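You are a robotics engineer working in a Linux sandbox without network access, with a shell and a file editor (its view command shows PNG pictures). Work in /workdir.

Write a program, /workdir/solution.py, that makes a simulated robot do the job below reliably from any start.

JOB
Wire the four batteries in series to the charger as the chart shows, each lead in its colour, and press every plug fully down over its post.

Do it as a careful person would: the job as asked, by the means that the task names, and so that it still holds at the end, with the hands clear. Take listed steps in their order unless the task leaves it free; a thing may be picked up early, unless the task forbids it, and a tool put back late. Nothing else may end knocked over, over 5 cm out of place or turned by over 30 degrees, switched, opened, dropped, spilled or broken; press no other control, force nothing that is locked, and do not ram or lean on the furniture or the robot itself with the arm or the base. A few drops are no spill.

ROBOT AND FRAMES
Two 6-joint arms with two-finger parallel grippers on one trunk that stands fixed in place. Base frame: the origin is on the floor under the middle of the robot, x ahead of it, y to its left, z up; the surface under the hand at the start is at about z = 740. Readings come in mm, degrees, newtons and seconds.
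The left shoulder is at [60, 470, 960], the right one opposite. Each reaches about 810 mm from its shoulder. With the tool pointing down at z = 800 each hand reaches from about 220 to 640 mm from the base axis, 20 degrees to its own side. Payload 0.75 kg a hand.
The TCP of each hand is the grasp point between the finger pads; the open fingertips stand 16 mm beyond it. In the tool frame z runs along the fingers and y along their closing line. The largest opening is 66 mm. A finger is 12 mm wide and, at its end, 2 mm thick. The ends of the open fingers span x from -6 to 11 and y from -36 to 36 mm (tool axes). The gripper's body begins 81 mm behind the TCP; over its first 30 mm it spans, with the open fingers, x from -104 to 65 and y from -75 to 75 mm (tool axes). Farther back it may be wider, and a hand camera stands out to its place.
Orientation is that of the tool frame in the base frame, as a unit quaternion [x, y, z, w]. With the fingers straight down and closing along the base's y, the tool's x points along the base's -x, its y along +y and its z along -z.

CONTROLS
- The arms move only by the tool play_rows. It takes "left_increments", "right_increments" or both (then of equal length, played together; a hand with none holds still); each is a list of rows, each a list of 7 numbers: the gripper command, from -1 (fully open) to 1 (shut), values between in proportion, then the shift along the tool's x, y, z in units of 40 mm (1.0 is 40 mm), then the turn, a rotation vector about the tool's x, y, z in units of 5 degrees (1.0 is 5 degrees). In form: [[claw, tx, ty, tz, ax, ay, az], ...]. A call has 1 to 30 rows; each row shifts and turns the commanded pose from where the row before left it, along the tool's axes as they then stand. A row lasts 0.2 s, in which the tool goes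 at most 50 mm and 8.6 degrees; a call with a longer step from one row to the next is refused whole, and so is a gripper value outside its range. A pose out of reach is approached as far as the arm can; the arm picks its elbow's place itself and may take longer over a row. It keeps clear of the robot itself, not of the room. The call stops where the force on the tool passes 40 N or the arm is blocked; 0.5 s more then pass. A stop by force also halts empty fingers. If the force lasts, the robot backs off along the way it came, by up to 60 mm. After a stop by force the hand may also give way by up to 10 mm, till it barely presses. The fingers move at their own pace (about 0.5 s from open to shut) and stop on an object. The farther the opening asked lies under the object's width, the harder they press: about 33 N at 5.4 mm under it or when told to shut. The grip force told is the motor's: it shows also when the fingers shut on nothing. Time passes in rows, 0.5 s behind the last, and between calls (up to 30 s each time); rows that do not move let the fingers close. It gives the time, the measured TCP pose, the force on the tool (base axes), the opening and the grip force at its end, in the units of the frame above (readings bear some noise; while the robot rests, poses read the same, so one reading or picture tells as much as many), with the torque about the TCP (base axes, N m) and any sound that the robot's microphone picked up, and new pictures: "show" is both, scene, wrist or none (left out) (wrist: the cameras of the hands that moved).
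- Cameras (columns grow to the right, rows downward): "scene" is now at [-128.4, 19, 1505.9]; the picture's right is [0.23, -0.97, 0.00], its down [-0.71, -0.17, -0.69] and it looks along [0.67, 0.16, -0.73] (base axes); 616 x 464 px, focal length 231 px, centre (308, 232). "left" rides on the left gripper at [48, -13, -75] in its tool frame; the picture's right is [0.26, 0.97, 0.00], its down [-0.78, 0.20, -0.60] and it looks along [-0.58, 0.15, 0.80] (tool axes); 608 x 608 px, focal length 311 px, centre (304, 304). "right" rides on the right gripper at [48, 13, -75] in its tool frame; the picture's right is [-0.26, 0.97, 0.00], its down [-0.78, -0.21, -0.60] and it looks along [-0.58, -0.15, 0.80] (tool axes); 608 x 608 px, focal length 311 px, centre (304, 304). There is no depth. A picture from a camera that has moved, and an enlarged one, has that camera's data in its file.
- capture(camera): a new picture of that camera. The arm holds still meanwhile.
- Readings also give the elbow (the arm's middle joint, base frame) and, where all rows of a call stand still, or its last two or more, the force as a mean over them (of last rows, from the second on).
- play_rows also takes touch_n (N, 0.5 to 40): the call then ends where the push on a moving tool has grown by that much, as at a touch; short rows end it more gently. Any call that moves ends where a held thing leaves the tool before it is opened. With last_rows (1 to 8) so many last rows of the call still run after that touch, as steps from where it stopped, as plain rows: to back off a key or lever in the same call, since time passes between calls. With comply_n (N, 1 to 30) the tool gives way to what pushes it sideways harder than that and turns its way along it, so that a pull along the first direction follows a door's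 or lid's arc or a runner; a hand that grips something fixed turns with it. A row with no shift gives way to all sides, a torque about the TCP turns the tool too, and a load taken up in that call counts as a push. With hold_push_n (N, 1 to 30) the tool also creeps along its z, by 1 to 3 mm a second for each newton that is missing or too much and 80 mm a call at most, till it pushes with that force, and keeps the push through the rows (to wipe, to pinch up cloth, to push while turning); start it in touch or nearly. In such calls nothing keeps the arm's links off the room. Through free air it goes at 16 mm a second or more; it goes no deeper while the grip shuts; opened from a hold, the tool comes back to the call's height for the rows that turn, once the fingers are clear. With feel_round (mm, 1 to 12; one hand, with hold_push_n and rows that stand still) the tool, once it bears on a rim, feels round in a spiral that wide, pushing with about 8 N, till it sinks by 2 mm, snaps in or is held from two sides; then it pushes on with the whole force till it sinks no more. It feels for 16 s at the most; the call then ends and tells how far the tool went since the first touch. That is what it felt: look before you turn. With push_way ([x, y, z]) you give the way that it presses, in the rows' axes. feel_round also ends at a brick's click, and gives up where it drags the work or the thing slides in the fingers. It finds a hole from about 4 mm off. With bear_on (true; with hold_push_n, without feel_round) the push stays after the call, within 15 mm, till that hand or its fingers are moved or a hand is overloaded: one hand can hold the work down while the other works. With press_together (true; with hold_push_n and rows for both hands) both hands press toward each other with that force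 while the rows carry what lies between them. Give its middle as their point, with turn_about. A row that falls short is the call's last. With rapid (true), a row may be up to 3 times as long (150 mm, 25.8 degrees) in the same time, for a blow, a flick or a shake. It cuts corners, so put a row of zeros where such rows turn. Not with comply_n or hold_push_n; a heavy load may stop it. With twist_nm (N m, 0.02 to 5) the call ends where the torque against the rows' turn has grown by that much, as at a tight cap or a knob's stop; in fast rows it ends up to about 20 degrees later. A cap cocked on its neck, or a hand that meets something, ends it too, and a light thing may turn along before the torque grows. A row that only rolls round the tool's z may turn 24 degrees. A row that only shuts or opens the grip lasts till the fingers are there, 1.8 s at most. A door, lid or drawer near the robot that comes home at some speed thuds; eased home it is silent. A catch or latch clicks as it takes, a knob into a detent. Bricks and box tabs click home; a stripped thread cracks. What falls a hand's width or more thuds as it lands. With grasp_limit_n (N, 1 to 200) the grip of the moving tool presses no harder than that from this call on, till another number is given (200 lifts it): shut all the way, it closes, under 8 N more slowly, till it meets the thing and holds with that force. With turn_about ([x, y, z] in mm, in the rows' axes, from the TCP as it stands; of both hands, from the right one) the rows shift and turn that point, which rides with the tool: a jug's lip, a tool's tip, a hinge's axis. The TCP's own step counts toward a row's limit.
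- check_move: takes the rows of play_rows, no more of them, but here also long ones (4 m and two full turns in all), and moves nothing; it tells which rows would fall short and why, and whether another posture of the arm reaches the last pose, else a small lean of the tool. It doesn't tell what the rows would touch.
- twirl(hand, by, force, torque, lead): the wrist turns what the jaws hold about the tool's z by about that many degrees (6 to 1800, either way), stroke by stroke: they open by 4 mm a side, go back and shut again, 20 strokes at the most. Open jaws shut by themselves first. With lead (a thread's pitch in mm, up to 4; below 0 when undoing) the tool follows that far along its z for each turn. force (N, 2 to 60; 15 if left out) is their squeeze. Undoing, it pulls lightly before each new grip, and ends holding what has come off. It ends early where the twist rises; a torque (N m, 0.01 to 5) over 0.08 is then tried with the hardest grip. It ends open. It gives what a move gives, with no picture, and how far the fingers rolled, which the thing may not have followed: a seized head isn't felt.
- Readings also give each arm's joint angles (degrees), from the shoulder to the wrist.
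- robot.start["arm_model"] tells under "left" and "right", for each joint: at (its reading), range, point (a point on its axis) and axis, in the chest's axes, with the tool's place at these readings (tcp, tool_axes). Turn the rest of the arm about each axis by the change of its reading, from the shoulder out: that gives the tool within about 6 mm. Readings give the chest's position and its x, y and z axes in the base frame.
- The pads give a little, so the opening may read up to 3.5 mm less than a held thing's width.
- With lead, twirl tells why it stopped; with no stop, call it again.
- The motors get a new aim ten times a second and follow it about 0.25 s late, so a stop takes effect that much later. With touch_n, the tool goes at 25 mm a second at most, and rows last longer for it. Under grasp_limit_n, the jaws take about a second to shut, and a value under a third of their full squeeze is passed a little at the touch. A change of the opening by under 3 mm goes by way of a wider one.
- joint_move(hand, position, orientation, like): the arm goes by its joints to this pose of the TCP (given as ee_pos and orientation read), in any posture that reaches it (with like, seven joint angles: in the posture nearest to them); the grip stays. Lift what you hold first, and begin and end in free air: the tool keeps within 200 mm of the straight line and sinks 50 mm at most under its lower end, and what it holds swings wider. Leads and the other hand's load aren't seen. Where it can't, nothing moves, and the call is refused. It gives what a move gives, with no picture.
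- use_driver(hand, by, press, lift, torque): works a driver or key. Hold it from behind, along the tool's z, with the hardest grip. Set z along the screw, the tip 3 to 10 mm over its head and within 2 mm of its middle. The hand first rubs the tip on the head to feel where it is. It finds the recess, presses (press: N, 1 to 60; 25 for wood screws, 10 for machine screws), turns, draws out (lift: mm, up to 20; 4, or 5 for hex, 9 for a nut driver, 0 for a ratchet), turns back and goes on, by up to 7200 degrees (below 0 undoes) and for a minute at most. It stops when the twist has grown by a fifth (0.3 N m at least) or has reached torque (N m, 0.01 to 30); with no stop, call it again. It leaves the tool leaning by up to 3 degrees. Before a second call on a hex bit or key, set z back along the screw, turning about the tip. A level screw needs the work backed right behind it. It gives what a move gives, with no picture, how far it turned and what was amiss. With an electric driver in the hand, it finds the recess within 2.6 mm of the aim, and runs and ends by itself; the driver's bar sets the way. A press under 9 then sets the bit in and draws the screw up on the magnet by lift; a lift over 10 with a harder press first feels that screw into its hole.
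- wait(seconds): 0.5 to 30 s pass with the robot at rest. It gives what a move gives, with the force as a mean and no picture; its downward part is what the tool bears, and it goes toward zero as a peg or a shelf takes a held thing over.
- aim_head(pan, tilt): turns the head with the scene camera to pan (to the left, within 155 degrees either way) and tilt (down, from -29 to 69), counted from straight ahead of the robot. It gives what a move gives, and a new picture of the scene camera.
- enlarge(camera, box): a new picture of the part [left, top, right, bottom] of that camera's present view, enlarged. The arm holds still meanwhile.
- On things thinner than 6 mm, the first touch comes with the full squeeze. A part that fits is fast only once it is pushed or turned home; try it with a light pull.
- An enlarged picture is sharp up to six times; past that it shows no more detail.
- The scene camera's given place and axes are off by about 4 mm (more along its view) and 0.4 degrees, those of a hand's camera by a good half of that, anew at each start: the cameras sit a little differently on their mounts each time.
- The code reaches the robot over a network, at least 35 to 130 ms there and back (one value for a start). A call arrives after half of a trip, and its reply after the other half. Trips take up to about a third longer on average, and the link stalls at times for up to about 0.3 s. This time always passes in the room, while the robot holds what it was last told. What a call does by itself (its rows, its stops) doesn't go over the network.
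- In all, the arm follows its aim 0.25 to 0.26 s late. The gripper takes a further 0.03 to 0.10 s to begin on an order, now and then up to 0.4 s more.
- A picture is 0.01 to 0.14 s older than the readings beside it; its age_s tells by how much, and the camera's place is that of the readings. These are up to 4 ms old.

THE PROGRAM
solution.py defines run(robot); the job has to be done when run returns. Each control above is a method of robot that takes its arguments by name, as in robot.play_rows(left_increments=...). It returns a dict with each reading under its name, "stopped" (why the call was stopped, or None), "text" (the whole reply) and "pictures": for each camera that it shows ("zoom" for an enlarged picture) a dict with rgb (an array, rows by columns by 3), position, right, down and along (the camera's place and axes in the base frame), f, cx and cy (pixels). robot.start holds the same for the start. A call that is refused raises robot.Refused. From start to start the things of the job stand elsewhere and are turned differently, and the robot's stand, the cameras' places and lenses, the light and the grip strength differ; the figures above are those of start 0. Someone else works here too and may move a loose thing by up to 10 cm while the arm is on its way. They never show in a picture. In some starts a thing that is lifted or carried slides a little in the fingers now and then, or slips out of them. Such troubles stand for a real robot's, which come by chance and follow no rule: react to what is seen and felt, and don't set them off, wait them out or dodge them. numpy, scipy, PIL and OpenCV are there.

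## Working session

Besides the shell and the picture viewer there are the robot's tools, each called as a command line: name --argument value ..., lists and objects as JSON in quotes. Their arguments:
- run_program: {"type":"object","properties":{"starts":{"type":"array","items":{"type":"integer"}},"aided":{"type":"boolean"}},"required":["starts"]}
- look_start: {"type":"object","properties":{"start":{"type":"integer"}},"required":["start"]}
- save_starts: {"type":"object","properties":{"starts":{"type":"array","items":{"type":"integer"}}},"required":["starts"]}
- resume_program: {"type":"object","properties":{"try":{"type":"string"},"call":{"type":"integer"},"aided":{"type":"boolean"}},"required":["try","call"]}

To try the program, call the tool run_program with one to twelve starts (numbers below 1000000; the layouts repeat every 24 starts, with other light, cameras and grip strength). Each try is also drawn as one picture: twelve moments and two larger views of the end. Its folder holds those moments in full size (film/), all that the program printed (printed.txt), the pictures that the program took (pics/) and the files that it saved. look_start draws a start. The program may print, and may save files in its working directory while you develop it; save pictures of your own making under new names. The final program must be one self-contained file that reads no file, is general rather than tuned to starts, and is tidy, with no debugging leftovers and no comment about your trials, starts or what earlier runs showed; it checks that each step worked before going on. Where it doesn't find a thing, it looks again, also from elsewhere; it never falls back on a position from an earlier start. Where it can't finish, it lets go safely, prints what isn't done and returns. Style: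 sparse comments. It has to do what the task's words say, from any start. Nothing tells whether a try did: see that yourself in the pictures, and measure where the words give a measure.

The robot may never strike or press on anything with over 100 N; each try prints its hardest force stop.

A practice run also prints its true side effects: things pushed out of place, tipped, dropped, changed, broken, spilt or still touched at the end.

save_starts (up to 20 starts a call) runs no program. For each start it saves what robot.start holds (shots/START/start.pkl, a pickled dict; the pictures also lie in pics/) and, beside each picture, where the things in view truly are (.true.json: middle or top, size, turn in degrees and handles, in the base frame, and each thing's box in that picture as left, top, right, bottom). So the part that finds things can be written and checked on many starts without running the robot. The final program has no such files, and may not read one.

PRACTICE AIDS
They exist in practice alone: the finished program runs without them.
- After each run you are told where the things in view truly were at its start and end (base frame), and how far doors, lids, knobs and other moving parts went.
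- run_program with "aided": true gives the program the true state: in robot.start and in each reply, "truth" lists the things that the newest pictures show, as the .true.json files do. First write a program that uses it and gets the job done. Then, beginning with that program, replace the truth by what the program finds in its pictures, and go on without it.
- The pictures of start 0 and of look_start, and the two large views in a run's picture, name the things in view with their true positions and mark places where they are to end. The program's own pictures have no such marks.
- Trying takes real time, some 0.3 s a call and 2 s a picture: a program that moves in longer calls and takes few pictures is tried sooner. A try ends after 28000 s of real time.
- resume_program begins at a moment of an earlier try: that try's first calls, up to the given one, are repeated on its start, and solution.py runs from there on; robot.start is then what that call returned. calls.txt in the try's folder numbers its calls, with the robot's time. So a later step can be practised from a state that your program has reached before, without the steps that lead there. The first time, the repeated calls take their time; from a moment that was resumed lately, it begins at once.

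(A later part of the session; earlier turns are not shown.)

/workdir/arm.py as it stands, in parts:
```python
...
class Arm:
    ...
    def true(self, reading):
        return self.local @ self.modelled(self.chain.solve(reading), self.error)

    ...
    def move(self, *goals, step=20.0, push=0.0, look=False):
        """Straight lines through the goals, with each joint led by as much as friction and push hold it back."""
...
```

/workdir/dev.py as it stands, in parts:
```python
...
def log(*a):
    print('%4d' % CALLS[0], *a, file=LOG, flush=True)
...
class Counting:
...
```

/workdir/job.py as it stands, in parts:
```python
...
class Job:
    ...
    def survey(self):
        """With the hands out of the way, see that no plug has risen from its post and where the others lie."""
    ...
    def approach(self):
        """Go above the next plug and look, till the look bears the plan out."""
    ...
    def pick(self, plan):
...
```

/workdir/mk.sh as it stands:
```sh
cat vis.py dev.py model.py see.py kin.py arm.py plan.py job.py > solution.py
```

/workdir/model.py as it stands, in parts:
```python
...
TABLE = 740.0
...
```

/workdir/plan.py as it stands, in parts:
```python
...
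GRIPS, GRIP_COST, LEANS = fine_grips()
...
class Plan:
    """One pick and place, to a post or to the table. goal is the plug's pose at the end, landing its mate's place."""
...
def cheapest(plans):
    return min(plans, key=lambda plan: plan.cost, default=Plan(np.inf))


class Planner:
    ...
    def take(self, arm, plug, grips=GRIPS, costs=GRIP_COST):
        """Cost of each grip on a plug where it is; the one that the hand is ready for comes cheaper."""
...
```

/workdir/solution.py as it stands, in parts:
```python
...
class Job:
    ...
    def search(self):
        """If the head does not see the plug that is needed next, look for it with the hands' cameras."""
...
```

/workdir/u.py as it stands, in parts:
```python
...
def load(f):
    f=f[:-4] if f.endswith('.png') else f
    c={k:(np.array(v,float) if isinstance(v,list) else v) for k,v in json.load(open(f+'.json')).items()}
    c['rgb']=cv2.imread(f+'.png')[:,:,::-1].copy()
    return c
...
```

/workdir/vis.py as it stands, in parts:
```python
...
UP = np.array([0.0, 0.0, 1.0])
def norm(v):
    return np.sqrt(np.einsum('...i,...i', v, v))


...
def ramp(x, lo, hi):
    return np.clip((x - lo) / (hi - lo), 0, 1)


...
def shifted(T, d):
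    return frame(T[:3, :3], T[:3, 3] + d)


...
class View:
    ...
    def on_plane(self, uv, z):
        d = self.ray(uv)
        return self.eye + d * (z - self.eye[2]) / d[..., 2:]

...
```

```bash
cd /workdir && cat > expF.py <<'E'

def run(robot):
    robot = Counting(robot)
    job = Job(robot)
    job.survey()
    def dist(a,b):
        t=np.linspace(0,1,len(b.way))
        z=TABLE+2.5+9.5*ramp(np.minimum(t,1-t),0.3,0.05)
        C=job.bench.on_plane(b.way,z[:,None]); C=np.vstack([np.linspace(p,q,5) for p,q in zip(C,C[1:])])
        return norm((C-a.at)[:,:2]).min()
    rider,plug=min(((a,b) for a in job.plugs for b in job.plugs if b is not a and b is not a.mate and b.mate),key=lambda ab:dist(*ab)+norm(ab[0].at-ab[1].at)/1e3)
    def choose():
        return cheapest(Plan(c.min(),arm,plug,GRIPS[c.argmin()],plug.pose) for arm in job.arms for c in [job.planner.take(arm,plug)])
    job.choose=choose
    plan=job.approach(); arm=plan.arm
    def snap(t):
        r=robot.play_rows(**{arm.side+'_increments':[[arm.claw,0,0,0,0,0,0]]},show='both')
        th=r['truth']; th=th['things'] if isinstance(th,dict) else th
        log('SNAP',t,[[round(v) for v in x['centre']] for x in th if x['name']==rider.colour+' plug' and min(norm((x['centre']-p.at)[:2]) for p in (rider,rider.mate))<75])
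    def shake(d,n):
        D=arm.command[:3,:3].T@np.array(d,float)/40
        rows=[[1.0,*map(float,D*s),0,0,0] for s in (1,-1)]*n
        arm.reply=robot.play_rows(**{arm.side+'_increments':rows},rapid=True)
        if arm.reply['stopped']: arm.command=arm.reading; log('RETRY shake')
    try:
        job.pick(plan); snap('grip')
        home=arm.hand; d=(rider.at-plug.at)*[1,1,0]; D=norm(d); log('SNAP D',D,rider.at)
        arm.move(shifted(home,UP*(0.6*D+25)+0.15*d),step=8); snap('up')
        for k in range(2): robot.wait(seconds=5); snap('wait')
        for k in range(2): shake((0,0,45),4); snap('shake45')
        arm.move(shifted(home,UP*(D+70)+0.5*d),step=8); snap('high')
        robot.wait(seconds=5); snap('wait')
        shake((0,0,60),4); snap('shake60')
    except Retry as e:
        log('RETRY',e)
E
cat vis.py dev.py model.py see.py kin.py arm.py plan.py job.py expF.py > solution.py; python3 -c "
import json;print([t for t in json.load(open('shots/5/pics/000_scene.true.json'))['things']][:2])"
```

```text
[{'name': 'red lead', 'centre': [447.0, 306.0, 746.0], 'corners': [[416.0, 223.0, 752.0], [416.0, 223.0, 752.0], [467.0, 391.0, 752.0], [467.0, 391.0, 752.0]], 'top_z': 752.0, 'box': [171, 247, 217, 253]}, {'name': 'red plug', 'centre': [472.0, 408.0, 755.0], 'size': [31.0, 22.0, 30.0], 'yaw': -107.0, 'tilt': 0, 'foot_top_z': [740.0, 770.0], 'box': [160, 242, 171, 251]}]
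```

run_program --starts '[149,173,221,161,120,143]' --aided true

```text
start 149: the program ran to its end; ended at 63 s after 27 calls; force stops 0; side effects: string black lead b is still touched; picture: runs/042_start149/film.png
truly, at the start (base frame, mm): red lead middle [447.0, 306.0, 746.0]; red plug middle [472.0, 408.0, 755.0], turned -107.0 degrees; red plug middle [411.0, 206.0, 755.0], turned 73.0 degrees; yellow lead middle [358.0, 156.0, 746.0]; yellow plug middle [339.0, 259.0, 755.0], turned -77.0 degrees; yellow plug middle [386.0, 54.0, 755.0], turned 103.0 degrees; yellow lead middle [409.0, 33.0, 746.0]; yellow plug middle [382.0, 135.0, 755.0], turned -78.0 degrees; yellow plug middle [428.0, -71.0, 755.0], turned 103.0 degrees; yellow lead middle [358.0, -176.0, 746.0]; yellow plug middle [384.0, -73.0, 755.0], turned -102.0 degrees; yellow plug middle [342.0, -280.0, 755.0], turned 79.0 degrees; black lead middle [331.0, -266.0, 745.0]; black plug middle [322.0, -161.0, 755.0], turned -89.0 degrees; black plug middle [330.0, -371.0, 755.0], turned 93.0 degrees
truly, at the end (base frame, mm): red lead middle [447.0, 306.0, 746.0]; red plug middle [472.0, 408.0, 755.0], turned -107.0 degrees; red plug middle [411.0, 206.0, 755.0], turned 73.0 degrees; yellow lead middle [358.0, 156.0, 746.0]; yellow plug middle [339.0, 259.0, 755.0], turned -77.0 degrees; yellow plug middle [386.0, 54.0, 755.0], turned 103.0 degrees; yellow lead middle [409.0, 33.0, 746.0]; yellow plug middle [382.0, 135.0, 755.0], turned -78.0 degrees; yellow plug middle [428.0, -71.0, 755.0], turned 103.0 degrees; yellow lead middle [379.0, -188.0, 746.0]; yellow plug middle [384.0, -82.0, 755.0], turned -91.0 degrees; yellow plug middle [382.0, -293.0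, 755.0], turned 87.0 degrees; black lead middle [340.0, -256.0, 856.0]; black plug middle [334.0, -227.0, 756.0], turned -178.0 degrees; black plug middle [342.0, -323.0, 924.0], turned 97.0 degrees

start 173: the program ran to its end; ended at 62 s after 27 calls; force stops 0; side effects: string black lead b is still touched; picture: runs/042_start173/film.png
truly, at the start (base frame, mm): red lead middle [447.0, 306.0, 746.0]; red plug middle [472.0, 408.0, 755.0], turned -107.0 degrees; red plug middle [411.0, 206.0, 755.0], turned 73.0 degrees; yellow lead middle [358.0, 156.0, 746.0]; yellow plug middle [339.0, 259.0, 755.0], turned -77.0 degrees; yellow plug middle [386.0, 54.0, 755.0], turned 103.0 degrees; yellow lead middle [409.0, 33.0, 746.0]; yellow plug middle [382.0, 135.0, 755.0], turned -78.0 degrees; yellow plug middle [428.0, -71.0, 755.0], turned 103.0 degrees; yellow lead middle [358.0, -176.0, 746.0]; yellow plug middle [384.0, -73.0, 755.0], turned -102.0 degrees; yellow plug middle [342.0, -280.0, 755.0], turned 79.0 degrees; black lead middle [331.0, -266.0, 745.0]; black plug middle [322.0, -161.0, 755.0], turned -89.0 degrees; black plug middle [330.0, -371.0, 755.0], turned 93.0 degrees
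truly, at the end (base frame, mm): red lead middle [447.0, 306.0, 746.0]; red plug middle [472.0, 408.0, 755.0], turned -107.0 degrees; red plug middle [411.0, 206.0, 755.0], turned 73.0 degrees; yellow lead middle [358.0, 156.0, 746.0]; yellow plug middle [339.0, 259.0, 755.0], turned -77.0 degrees; yellow plug middle [386.0, 54.0, 755.0], turned 103.0 degrees; yellow lead middle [409.0, 33.0, 746.0]; yellow plug middle [382.0, 135.0, 755.0], turned -78.0 degrees; yellow plug middle [428.0, -71.0, 755.0], turned 103.0 degrees; yellow lead middle [369.0, -182.0, 746.0]; yellow plug middle [398.0, -79.0, 751.0], turned -101.0 degrees; yellow plug middle [359.0, -287.0, 750.0], turned 80.0 degrees; black lead middle [341.0, -278.0, 855.0]; black plug middle [326.0, -281.0, 756.0], turned 6.0 degrees; black plug middle [339.0, -328.0, 923.0], turned 96.0 degrees

start 221: the program ran to its end; ended at 62 s after 27 calls; force stops 0; side effects: string black lead b is still touched; picture: runs/042_start221/film.png
truly, at the start (base frame, mm): red lead middle [447.0, 306.0, 746.0]; red plug middle [472.0, 408.0, 755.0], turned -107.0 degrees; red plug middle [411.0, 206.0, 755.0], turned 73.0 degrees; yellow lead middle [358.0, 156.0, 746.0]; yellow plug middle [339.0, 259.0, 755.0], turned -77.0 degrees; yellow plug middle [386.0, 54.0, 755.0], turned 103.0 degrees; yellow lead middle [409.0, 33.0, 746.0]; yellow plug middle [382.0, 135.0, 755.0], turned -78.0 degrees; yellow plug middle [428.0, -71.0, 755.0], turned 103.0 degrees; yellow lead middle [358.0, -176.0, 746.0]; yellow plug middle [384.0, -73.0, 755.0], turned -102.0 degrees; yellow plug middle [342.0, -280.0, 755.0], turned 79.0 degrees; black lead middle [331.0, -266.0, 745.0]; black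 plug middle [322.0, -161.0, 755.0], turned -89.0 degrees; black plug middle [330.0, -371.0, 755.0], turned 93.0 degrees
truly, at the end (base frame, mm): red lead middle [447.0, 306.0, 746.0]; red plug middle [472.0, 408.0, 755.0], turned -107.0 degrees; red plug middle [411.0, 206.0, 755.0], turned 73.0 degrees; yellow lead middle [358.0, 156.0, 746.0]; yellow plug middle [339.0, 259.0, 755.0], turned -77.0 degrees; yellow plug middle [386.0, 54.0, 755.0], turned 103.0 degrees; yellow lead middle [409.0, 33.0, 746.0]; yellow plug middle [382.0, 135.0, 755.0], turned -78.0 degrees; yellow plug middle [428.0, -71.0, 755.0], turned 103.0 degrees; yellow lead middle [365.0, -180.0, 746.0]; yellow plug middle [384.0, -75.0, 755.0], turned -100.0 degrees; yellow plug middle [356.0, -285.0, 755.0], turned 82.0 degrees; black lead middle [337.0, -265.0, 856.0]; black plug middle [345.0, -253.0, 755.0], turned 176.0 degrees; black plug middle [340.0, -325.0, 924.0], turned 97.0 degrees

start 161: the program ran to its end; ended at 61 s after 27 calls; force stops 0; side effects: string red lead a is still touched; picture: runs/042_start161/film.png
truly, at the start (base frame, mm): red lead middle [362.0, 203.0, 746.0]; red plug middle [335.0, 305.0, 755.0], turned -78.0 degrees; red plug middle [380.0, 99.0, 755.0], turned 102.0 degrees; yellow lead middle [336.0, 151.0, 746.0]; yellow plug middle [355.0, 255.0, 755.0], turned -98.0 degrees; yellow plug middle [326.0, 46.0, 755.0], turned 82.0 degrees; yellow lead middle [433.0, -16.0, 746.0]; yellow plug middle [433.0, 89.0, 755.0], turned -92.0 degrees; yellow plug middle [425.0, -121.0, 755.0], turned 88.0 degrees; yellow lead middle [358.0, -154.0, 746.0]; yellow plug middle [334.0, -51.0, 755.0], turned -74.0 degrees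; yellow plug middle [392.0, -254.0, 755.0], turned 106.0 degrees; black lead middle [454.0, -343.0, 746.0]; black plug middle [445.0, -238.0, 755.0], turned -88.0 degrees; black plug middle [453.0, -449.0, 755.0], turned 92.0 degrees
truly, at the end (base frame, mm): red lead middle [384.0, 210.0, 840.0]; red plug middle [352.0, 279.0, 890.0], turned -79.0 degrees; red plug middle [363.0, 181.0, 755.0], turned 12.0 degrees; yellow lead middle [367.0, 151.0, 766.0]; yellow plug middle [397.0, 250.0, 752.0], turned -95.0 degrees; yellow plug middle [338.0, 51.0, 752.0], turned 62.0 degrees; yellow lead middle [433.0, -16.0, 746.0]; yellow plug middle [433.0, 89.0, 755.0], turned -92.0 degrees; yellow plug middle [425.0, -121.0, 755.0], turned 88.0 degrees; yellow lead middle [358.0, -154.0, 746.0]; yellow plug middle [334.0, -51.0, 755.0], turned -74.0 degrees; yellow plug middle [392.0, -254.0, 755.0], turned 106.0 degrees; black lead middle [454.0, -343.0, 746.0]; black plug middle [445.0, -238.0, 755.0], turned -88.0 degrees; black plug middle [453.0, -449.0, 755.0], turned 92.0 degrees

start 120: the program ran to its end; ended at 64 s after 28 calls; force stops 0; side effects: string yellow lead b is still touched; picture: runs/042_start120/film.png
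truly, at the start (base frame, mm): red lead middle [422.0, 259.0, 746.0]; red plug middle [407.0, 364.0, 755.0], turned -85.0 degrees; red plug middle [426.0, 154.0, 755.0], turned 95.0 degrees; yellow lead middle [364.0, 142.0, 746.0]; yellow plug middle [381.0, 246.0, 755.0], turned -97.0 degrees; yellow plug middle [354.0, 37.0, 755.0], turned 82.0 degrees; yellow lead middle [409.0, -6.0, 746.0]; yellow plug middle [405.0, 99.0, 755.0], turned -90.0 degrees; yellow plug middle [405.0, -112.0, 755.0], turned 88.0 degrees; yellow lead middle [362.0, -153.0, 746.0]; yellow plug middle [402.0, -55.0, 755.0], turned -110.0 degrees; yellow plug middle [333.0, -254.0, 755.0], turned 70.0 degrees; black lead middle [372.0, -203.0, 746.0]; black plug middle [327.0, -107.0, 755.0], turned -67.0 degrees; black plug middle [408.0, -302.0, 755.0], turned 113.0 degrees
truly, at the end (base frame, mm): red lead middle [422.0, 259.0, 746.0]; red plug middle [407.0, 364.0, 755.0], turned -85.0 degrees; red plug middle [426.0, 154.0, 755.0], turned 95.0 degrees; yellow lead middle [364.0, 142.0, 746.0]; yellow plug middle [381.0, 246.0, 755.0], turned -97.0 degrees; yellow plug middle [354.0, 37.0, 755.0], turned 81.0 degrees; yellow lead middle [401.0, 9.0, 842.0]; yellow plug middle [415.0, 33.0, 755.0], turned 117.0 degrees; yellow plug middle [403.0, -77.0, 892.0], turned 85.0 degrees; yellow lead middle [411.0, -74.0, 768.0]; yellow plug middle [388.0, 18.0, 753.0], turned -64.0 degrees; yellow plug middle [366.0, -158.0, 753.0], turned 52.0 degrees; black lead middle [379.0, -196.0, 759.0]; black plug middle [327.0, -106.0, 759.0], turned -60.0 degrees; black plug middle [407.0, -296.0, 755.0], turned 109.0 degrees

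start 143: the program ran to its end; ended at 65 s after 28 calls; force stops 0; side effects: string black lead a is still touched; picture: runs/042_start143/film.png
truly, at the start (base frame, mm): red lead middle [440.0, 292.0, 746.0]; red plug middle [454.0, 397.0, 755.0], turned -100.0 degrees; red plug middle [416.0, 190.0, 755.0], turned 80.0 degrees; yellow lead middle [423.0, 225.0, 746.0]; yellow plug middle [484.0, 311.0, 755.0], turned -123.0 degrees; yellow plug middle [369.0, 134.0, 755.0], turned 57.0 degrees; yellow lead middle [441.0, 25.0, 746.0]; yellow plug middle [445.0, 131.0, 755.0], turned -95.0 degrees; yellow plug middle [428.0, -80.0, 755.0], turned 86.0 degrees; yellow lead middle [428.0, -257.0, 746.0]; yellow plug middle [379.0, -164.0, 755.0], turned -60.0 degrees; yellow plug middle [487.0, -345.0, 755.0], turned 121.0 degrees; black lead middle [373.0, -208.0, 746.0]; black plug middle [385.0, -104.0, 755.0], turned -99.0 degrees; black plug middle [352.0, -312.0, 755.0], turned 81.0 degrees
truly, at the end (base frame, mm): red lead middle [440.0, 292.0, 746.0]; red plug middle [454.0, 397.0, 755.0], turned -100.0 degrees; red plug middle [416.0, 190.0, 755.0], turned 80.0 degrees; yellow lead middle [423.0, 225.0, 746.0]; yellow plug middle [484.0, 311.0, 755.0], turned -123.0 degrees; yellow plug middle [369.0, 134.0, 755.0], turned 57.0 degrees; yellow lead middle [441.0, 25.0, 746.0]; yellow plug middle [445.0, 131.0, 755.0], turned -95.0 degrees; yellow plug middle [428.0, -80.0, 755.0], turned 86.0 degrees; yellow lead middle [433.0, -229.0, 810.0]; yellow plug middle [367.0, -177.0, 866.0], turned -35.0 degrees; yellow plug middle [448.0, -310.0, 754.0], turned 93.0 degrees; black lead middle [394.0, -194.0, 840.0]; black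 plug middle [376.0, -133.0, 900.0], turned -99.0 degrees; black plug middle [388.0, -232.0, 755.0], turned -24.0 degrees
```

```bash
cd /workdir; for d in runs/042*; do echo $d; grep -E "SNAP|RETRY|PLAN" $d/log.txt | cut -c1-200; done
```

```text
runs/042_start120
   6 PLAN right yellow p[ 401.9 -113.7  755.4] tilt 2 boot 85/-1 -> [ 401.9 -113.7  755.4] boot 85  cost 0.6 grip az -150 tilt 30 [ 58.  66.  54. -28.  77. 137.]
  12 SNAP grip [[404, -112, 755], [393, -58, 759], [330, -254, 755]]
  12 SNAP D 65.40477913488367 [400.6 -48.4 755.3]
  14 SNAP up [[403, -102, 817], [389, -53, 796], [335, -246, 755]]
  16 SNAP wait [[404, -101, 820], [390, -51, 799], [337, -244, 755]]
  18 SNAP wait [[404, -100, 822], [391, -50, 802], [338, -242, 755]]
  20 SNAP shake45 [[404, -96, 837], [394, -44, 817], [346, -227, 755]]
  22 SNAP shake45 [[404, -96, 838], [394, -44, 818], [346, -227, 755]]
  24 SNAP high [[402, -78, 889], [391, -29, 866], [345, -188, 753]]
  26 SNAP wait [[402, -78, 889], [392, -28, 866], [345, -188, 753]]
  28 SNAP shake60 [[403, -77, 892], [388, 18, 753]]
runs/042_start143
   6 PLAN right black p[386.1 -94.  755.3] tilt 2 boot -96/0 -> [386.1 -94.  755.3] boot -96  cost 0.1 grip az -170 tilt 35 [  39.   47.   94.   62.   30. -109.]
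  12 SNAP grip [[379, -164, 755], [487, -345, 755]]
  12 SNAP D 61.73884484890127 [ 376.8 -155.   755.1]
  14 SNAP up [[369, -163, 793], [484, -334, 755]]
  16 SNAP wait [[369, -163, 794], [484, -332, 755]]
  18 SNAP wait [[368, -163, 794], [484, -332, 755]]
  20 SNAP shake45 [[367, -154, 797], [458, -330, 751]]
  22 SNAP shake45 [[368, -155, 799], [458, -330, 751]]
  24 SNAP high [[362, -180, 856], [461, -335, 753]]
  26 SNAP wait [[362, -179, 856], [460, -335, 753]]
  28 SNAP shake60 [[367, -176, 866], [448, -310, 754]]
runs/042_start149
   6 PLAN right black p[ 337.  -373.4  755.6] tilt 4 boot 91/-3 -> [ 337.  -373.4  755.6] boot 91  cost 0.0 grip az -0 tilt 30 [   1.   30.  128.   58.   33. -141.]
  11 SNAP grip [[428, -71, 755], [384, -82, 755], [382, -293, 755]]
  11 SNAP D 91.42585363698304 [ 347.4 -282.6  755.6]
  13 SNAP up [[428, -71, 755], [384, -82, 755], [382, -293, 755]]
  15 SNAP wait [[428, -71, 755], [384, -82, 755], [382, -293, 755]]
  17 SNAP wait [[428, -71, 755], [384, -82, 755], [382, -293, 755]]
  19 SNAP shake45 [[428, -71, 755], [384, -82, 755], [382, -293, 755]]
  21 SNAP shake45 [[428, -71, 755], [384, -82, 755], [382, -293, 755]]
  23 SNAP high [[428, -71, 755], [384, -82, 755], [382, -293, 755]]
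  25 SNAP wait [[428, -71, 755], [384, -82, 755], [382, -293, 755]]
  27 SNAP shake60 [[428, -71, 755], [384, -82, 755], [382, -293, 755]]
runs/042_start161
   6 PLAN left red p[322.9 313.9 755.5] tilt 3 boot -76/-1 -> [322.9 313.9 755.5] boot -76  cost 0.1 grip az -0 tilt 35 [-12.  31. 134. -95.  28. 156.]
  11 SNAP grip [[355, 255, 755], [326, 46, 755]]
  11 SNAP D 54.8085645801306 [344.  263.3 755.5]
  13 SNAP up [[397, 250, 752], [337, 48, 751]]
  15 SNAP wait [[397, 250, 752], [337, 48, 751]]
  17 SNAP wait [[397, 250, 752], [336, 48, 751]]
  19 SNAP shake45 [[397, 250, 751], [337, 48, 751]]
  21 SNAP shake45 [[397, 250, 751], [337, 48, 751]]
  23 SNAP high [[397, 249, 751], [337, 49, 751]]
  25 SNAP wait [[397, 249, 751], [337, 49, 751]]
  27 SNAP shake60 [[397, 250, 752], [338, 51, 752]]
runs/042_start173
   6 PLAN right black p[ 339.1 -377.3  755.4] tilt 2 boot 91/-2 -> [ 339.1 -377.3  755.4] boot 91  cost 0.0 grip az -0 tilt 30 [  -1.   31.  127.   56.   35. -140.]
  11 SNAP grip [[428, -71, 755], [398, -79, 751], [359, -286, 751]]
  11 SNAP D 91.56272051962938 [ 349.8 -286.3  755.2]
  13 SNAP up [[428, -71, 755], [398, -79, 751], [359, -286, 751]]
  15 SNAP wait [[428, -71, 755], [398, -79, 751], [359, -286, 751]]
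  17 SNAP wait [[428, -71, 755], [398, -79, 751], [359, -286, 751]]
  19 SNAP shake45 [[428, -71, 755], [398, -79, 751], [359, -286, 751]]
  21 SNAP shake45 [[428, -71, 755], [398, -79, 751], [359, -286, 751]]
  23 SNAP high [[428, -71, 755], [398, -79, 751], [359, -286, 751]]
  25 SNAP wait [[428, -71, 755], [398, -79, 751], [359, -286, 751]]
  27 SNAP shake60 [[428, -71, 755], [398, -79, 751], [359, -287, 750]]
runs/042_start221
   6 PLAN right black p[ 336.7 -376.5  755.7] tilt 4 boot 90/-3 -> [ 336.7 -376.5  755.7] boot 90  cost 0.0 grip az -0 tilt 30 [   0.   30.  129.   59.   33. -143.]
  11 SNAP grip [[428, -71, 755], [384, -75, 755], [354, -284, 755]]
  11 SNAP D 91.39830110364224 [ 347.7 -285.8  755.4]
  13 SNAP up [[428, -71, 755], [384, -75, 755], [354, -284, 755]]
  15 SNAP wait [[428, -71, 755], [384, -75, 755], [354, -284, 755]]
  17 SNAP wait [[428, -71, 755], [384, -75, 755], [354, -284, 755]]
  19 SNAP shake45 [[428, -71, 755], [384, -75, 755], [354, -284, 755]]
  21 SNAP shake45 [[428, -71, 755], [384, -75, 755], [354, -284, 755]]
  23 SNAP high [[428, -71, 755], [384, -75, 755], [354, -284, 755]]
  25 SNAP wait [[428, -71, 755], [384, -75, 755], [354, -284, 755]]
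  27 SNAP shake60 [[428, -71, 755], [384, -75, 755], [356, -285, 755]]
```

```bash
cd /workdir && cp solution.py exp_042.py && sh mk.sh && python3 - <<'E'
import glob,re,collections
for d in sorted(glob.glob('runs/03[4-8]*')):
    try: L=open(d+'/log.txt').read().split('\n')
    except: continue
    S=collections.defaultdict(list)
    for l in L:
        m=re.search(r'proud (\S+ [+-]) (\S+) ',l)
        if m: S[m[1]].append(float(m[2]))
    print(d[5:],' | '.join('%s %s'%(k.replace('charger','C').replace(' ',''),'%.1f..%.1f'%(min(v),max(v))) for k,v in S.items()))
E
```

```text
034_start53 C- -1.1..-1.0 | 4- -1.3..-1.2 | 3- -1.2..-1.1 | 4+ -1.5..-1.5 | 2- -1.3..-1.1 | 3+ -1.0..-1.0 | 1- -1.3..-1.2 | 2+ -1.0..-1.0 | C+ -1.3..-1.2 | 1+ -1.4..-1.4
035_start62 4- -1.1..-1.0 | C- -1.4..-0.6 | 3- -1.3..-1.2 | 4+ -1.5..-1.5 | 2- -1.4..-1.1 | 3+ -1.1..-1.1 | 1- -1.4..-1.1 | 2+ -0.9..-0.9 | C+ -1.5..-1.5 | 1+ -0.9..-0.9
035_start65 C- -1.4..-1.1 | 4- -3.8..-1.3 | 3- -1.2..-1.1 | 4+ -1.4..-1.4 | 2- -1.3..1.3 | 3+ -0.8..0.1
036_start56 C- -1.6..-1.6 | 4- -1.4..-1.3 | 3- -1.5..-1.5 | 4+ -1.6..-1.5 | 2- -1.6..-1.4 | 3+ -1.0..-1.0 | 1- -0.3..-0.2 | 2+ -1.0..-1.0 | C+ -1.4..-1.4 | 1+ -1.7..-1.7
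036_start58 4- -1.2..-1.1 | C- -1.3..-1.3 | 3- -1.1..-1.0 | 4+ -1.3..-1.3 | 2- -1.2..-1.0 | 3+ -1.0..-0.9 | 1- -1.2..-1.0 | 2+ -0.9..-0.9 | C+ -1.2..-1.2 | 1+ -1.4..-1.4
036_start86 4- -1.1..-1.0 | C- -1.3..-1.3 | 3- -1.2..-1.2 | 4+ -1.5..-1.4 | 2- -1.2..-1.2 | 3+ -1.0..-1.0 | 1- -1.2..-1.1 | 2+ -1.1..-1.1 | C+ -1.3..-1.2 | 1+ -1.4..-1.4
036_start89 4- -0.9..-0.8 | C- -1.2..-1.2 | 3- -0.9..-0.9 | 4+ -1.6..-1.5 | 2- -1.1..-0.8 | 3+ -0.9..-0.9 | 1- -1.0..-1.0 | 2+ -1.0..-1.0
037_start89 
038_start100 4- -1.1..-1.1 | C- -1.4..-1.4 | 3- -1.4..-1.3 | 4+ -1.4..-1.4 | 2- -1.5..-1.5 | 3+ -1.0..-1.0 | 1- -1.5..-1.5
038_start101 4- -4.2..-0.8 | C- -1.1..-0.9 | 3- -1.1..-1.0 | 4+ -1.5..-1.4 | 2- -1.2..-0.8 | 3+ -1.2..-1.2 | 1- -1.3..-1.1
038_start102 C- -1.3..-1.3 | 4- -1.4..-1.4 | 3- -1.3..-1.3 | 4+ -1.2..-1.2
038_start103 4- -1.1..-0.4
038_start105 4- -1.3..-1.3 | C- -1.6..-1.5 | 3- -1.5..-1.2 | 4+ -1.6..-1.6 | 2- -1.4..-1.2 | 3+ -0.9..-0.9 | 1- -1.4..-1.1 | 2+ -1.0..-1.0 | C+ -1.3..-1.3 | 1+ -1.5..-1.5
038_start107 4- -1.0..-1.0 | C- -1.4..-1.4 | 3- -1.4..-1.4 | 4+ -1.5..-1.5
038_start108 4- -1.2..-1.1 | C- -1.5..-1.5 | 3- -1.3..-1.0 | 4+ -1.2..-1.2 | 2- -1.2..-1.1 | 3+ -0.9..-0.9 | 1- -1.2..-0.9 | 2+ -1.0..-1.0 | C+ -1.5..-1.5 | 1+ -1.6..-1.6
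038_start109 4- -2.9..-1.4 | C- -1.4..-1.4 | 3- -1.3..-1.2 | 4+ -1.6..-1.5 | 2- -1.2..-0.9 | 3+ -0.9..-0.9 | 1- -1.3..-1.3 | 2+ -1.1..-1.1 | C+ -1.5..-1.5
038_start111 4- -1.2..-1.2 | C- -1.4..-1.4 | 3- -1.1..-1.1 | 4+ -1.4..-1.4
038_start113 4- -1.1..-1.1 | C- -1.3..-1.3 | 3- -1.3..-1.3
038_start117 4- -1.3..-1.2 | C- -1.3..-1.3 | 3- -1.1..-1.1 | 4+ -1.5..-1.5 | 2- -1.2..-0.9 | 3+ -1.0..-1.0 | 1- -1.3..-1.3 | 2+ -1.1..-1.1
038_start118 C- -1.7..-1.7 | 4- -1.5..-1.4 | 3- -1.3..-1.3 | 4+ -1.8..-1.8 | 2- -1.5..-1.1 | 3+ -0.8..-0.8 | 1- -1.4..-1.4 | 2+ -1.0..-1.0 | C+ -1.5..-1.5 | 1+ -0.8..-0.8
```

```bash
cd /workdir; ls; wc -l vis.py dev.py model.py see.py kin.py arm.py plan.py job.py; cat mk.sh; cat dev.py
```

```text
a.txt
arm.py
arm_v1.py
arm_v2.py
arm_v4.py
b.txt
ba.pkl
ba.py
ba2.py
ba3.pkl
ba3.py
base.py
d1.txt
d2.txt
dbg.py
dev.py
dry.txt
ed.py
exp.py
exp2.py
exp3.py
expA.py
expB.py
expC.py
expD.py
expE.py
expF.py
exp_042.py
job.py
job_v1.py
job_v2.py
job_v3.py
job_v4.py
kin.py
last.py
lay.py
lg.sh
lib.py
lib2.py
log.txt
mk.sh
model.py
mont.py
ok_033.py
ok_034.py
ok_036.py
ok_038.py
pics
pk.py
plan.py
plan_v1.py
plan_v2.py
plan_v3.py
plan_v4.py
probe.py
runs
see.py
see_v2.py
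see_v3.py
see_v4.py
shots
sm.sh
solution.py
st.py
start0
survey.py
sv.py
t1.py
t10.py
t11.py
t12.py
t13.py
t14.py
t15.py
t16.py
t17.py
t18.py
t19.py
t2.py
t20.py
t21.py
t22.py
t23.py
t24.py
t25.py
t26.py
t27.py
t28.py
t3.py
t30.py
t31.py
t32.py
t33.py
t34.py
t35.py
t4.py
t5.py
t6.py
t7.py
t8.py
t9.py
u.py
vis.py
viz
  284 vis.py
   41 dev.py
   64 model.py
  280 see.py
   51 kin.py
  285 arm.py
  401 plan.py
  424 job.py
 1830 total
cat vis.py dev.py model.py see.py kin.py arm.py plan.py job.py > solution.py

DEBUG = 1
MOST_TROUBLES = 7
TROUBLES = []
def note(e):
    import traceback
    TROUBLES.append(e); log('RETRY', e if isinstance(e, Retry) else 'BUG ' + traceback.format_exc())
RESUME = None
import time, pickle, io, gzip
np.set_printoptions(precision=1, suppress=True, linewidth=220)
LOG = open('log.txt', 'w')
CALLS = [0]
def log(*a):
    print('%4d' % CALLS[0], *a, file=LOG, flush=True)
def desc(T): return 'p%s tilt %.0f boot %.0f/%.0f' % (T[:3, 3], angle(T[:3, 2], UP), heading(T[:3, 0]), 90 - angle(T[:3, 0], UP))
class Counting:
    def __init__(self, robot): self.r = robot; self.start = robot.start; self.Refused = robot.Refused
    def __getattr__(self, name):
        def call(**k):
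            out = getattr(self.r, name)(**k); CALLS[0] += 1
            return out
        return call
_view_init = View.__init__
def _init(self, pic): _view_init(self, pic); self._pic = pic
def _get(self): return {k: v for k, v in self.__dict__.items() if k not in ('rgb', 'map')}
def _set(self, s): _view_init(self, s['_pic']); self.__dict__.update(s)
View.__init__, View.__getstate__, View.__setstate__ = _init, _get, _set
def checkpoint(tag, *state):
    class P(pickle.Pickler):
        def persistent_id(self, o):
            if isinstance(o, Counting): return 'robot'
            if isinstance(o, type) and globals().get(o.__name__) is o and o.__module__ == View.__module__: return o.__name__
            if o is state[0].planner.tables: return 'tables'
    with open('ck_%04d_%s.pkl' % (CALLS[0], tag), 'wb') as f: P(f).dump((CALLS[0], state))
def restore(path, robot):
    class U(pickle.Unpickler):
        def persistent_load(self, name): return robot if name == 'robot' else {} if name == 'tables' else globals()[name]
    CALLS[0], state = U(open(path, 'rb')).load()
    d = state[0].planner.__dict__; d.pop('blame', None); d.setdefault('failed', [])
    for p in state[0].plugs + list(state[0].home.values()): p.__dict__.setdefault('presses', 1)
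    return state
```

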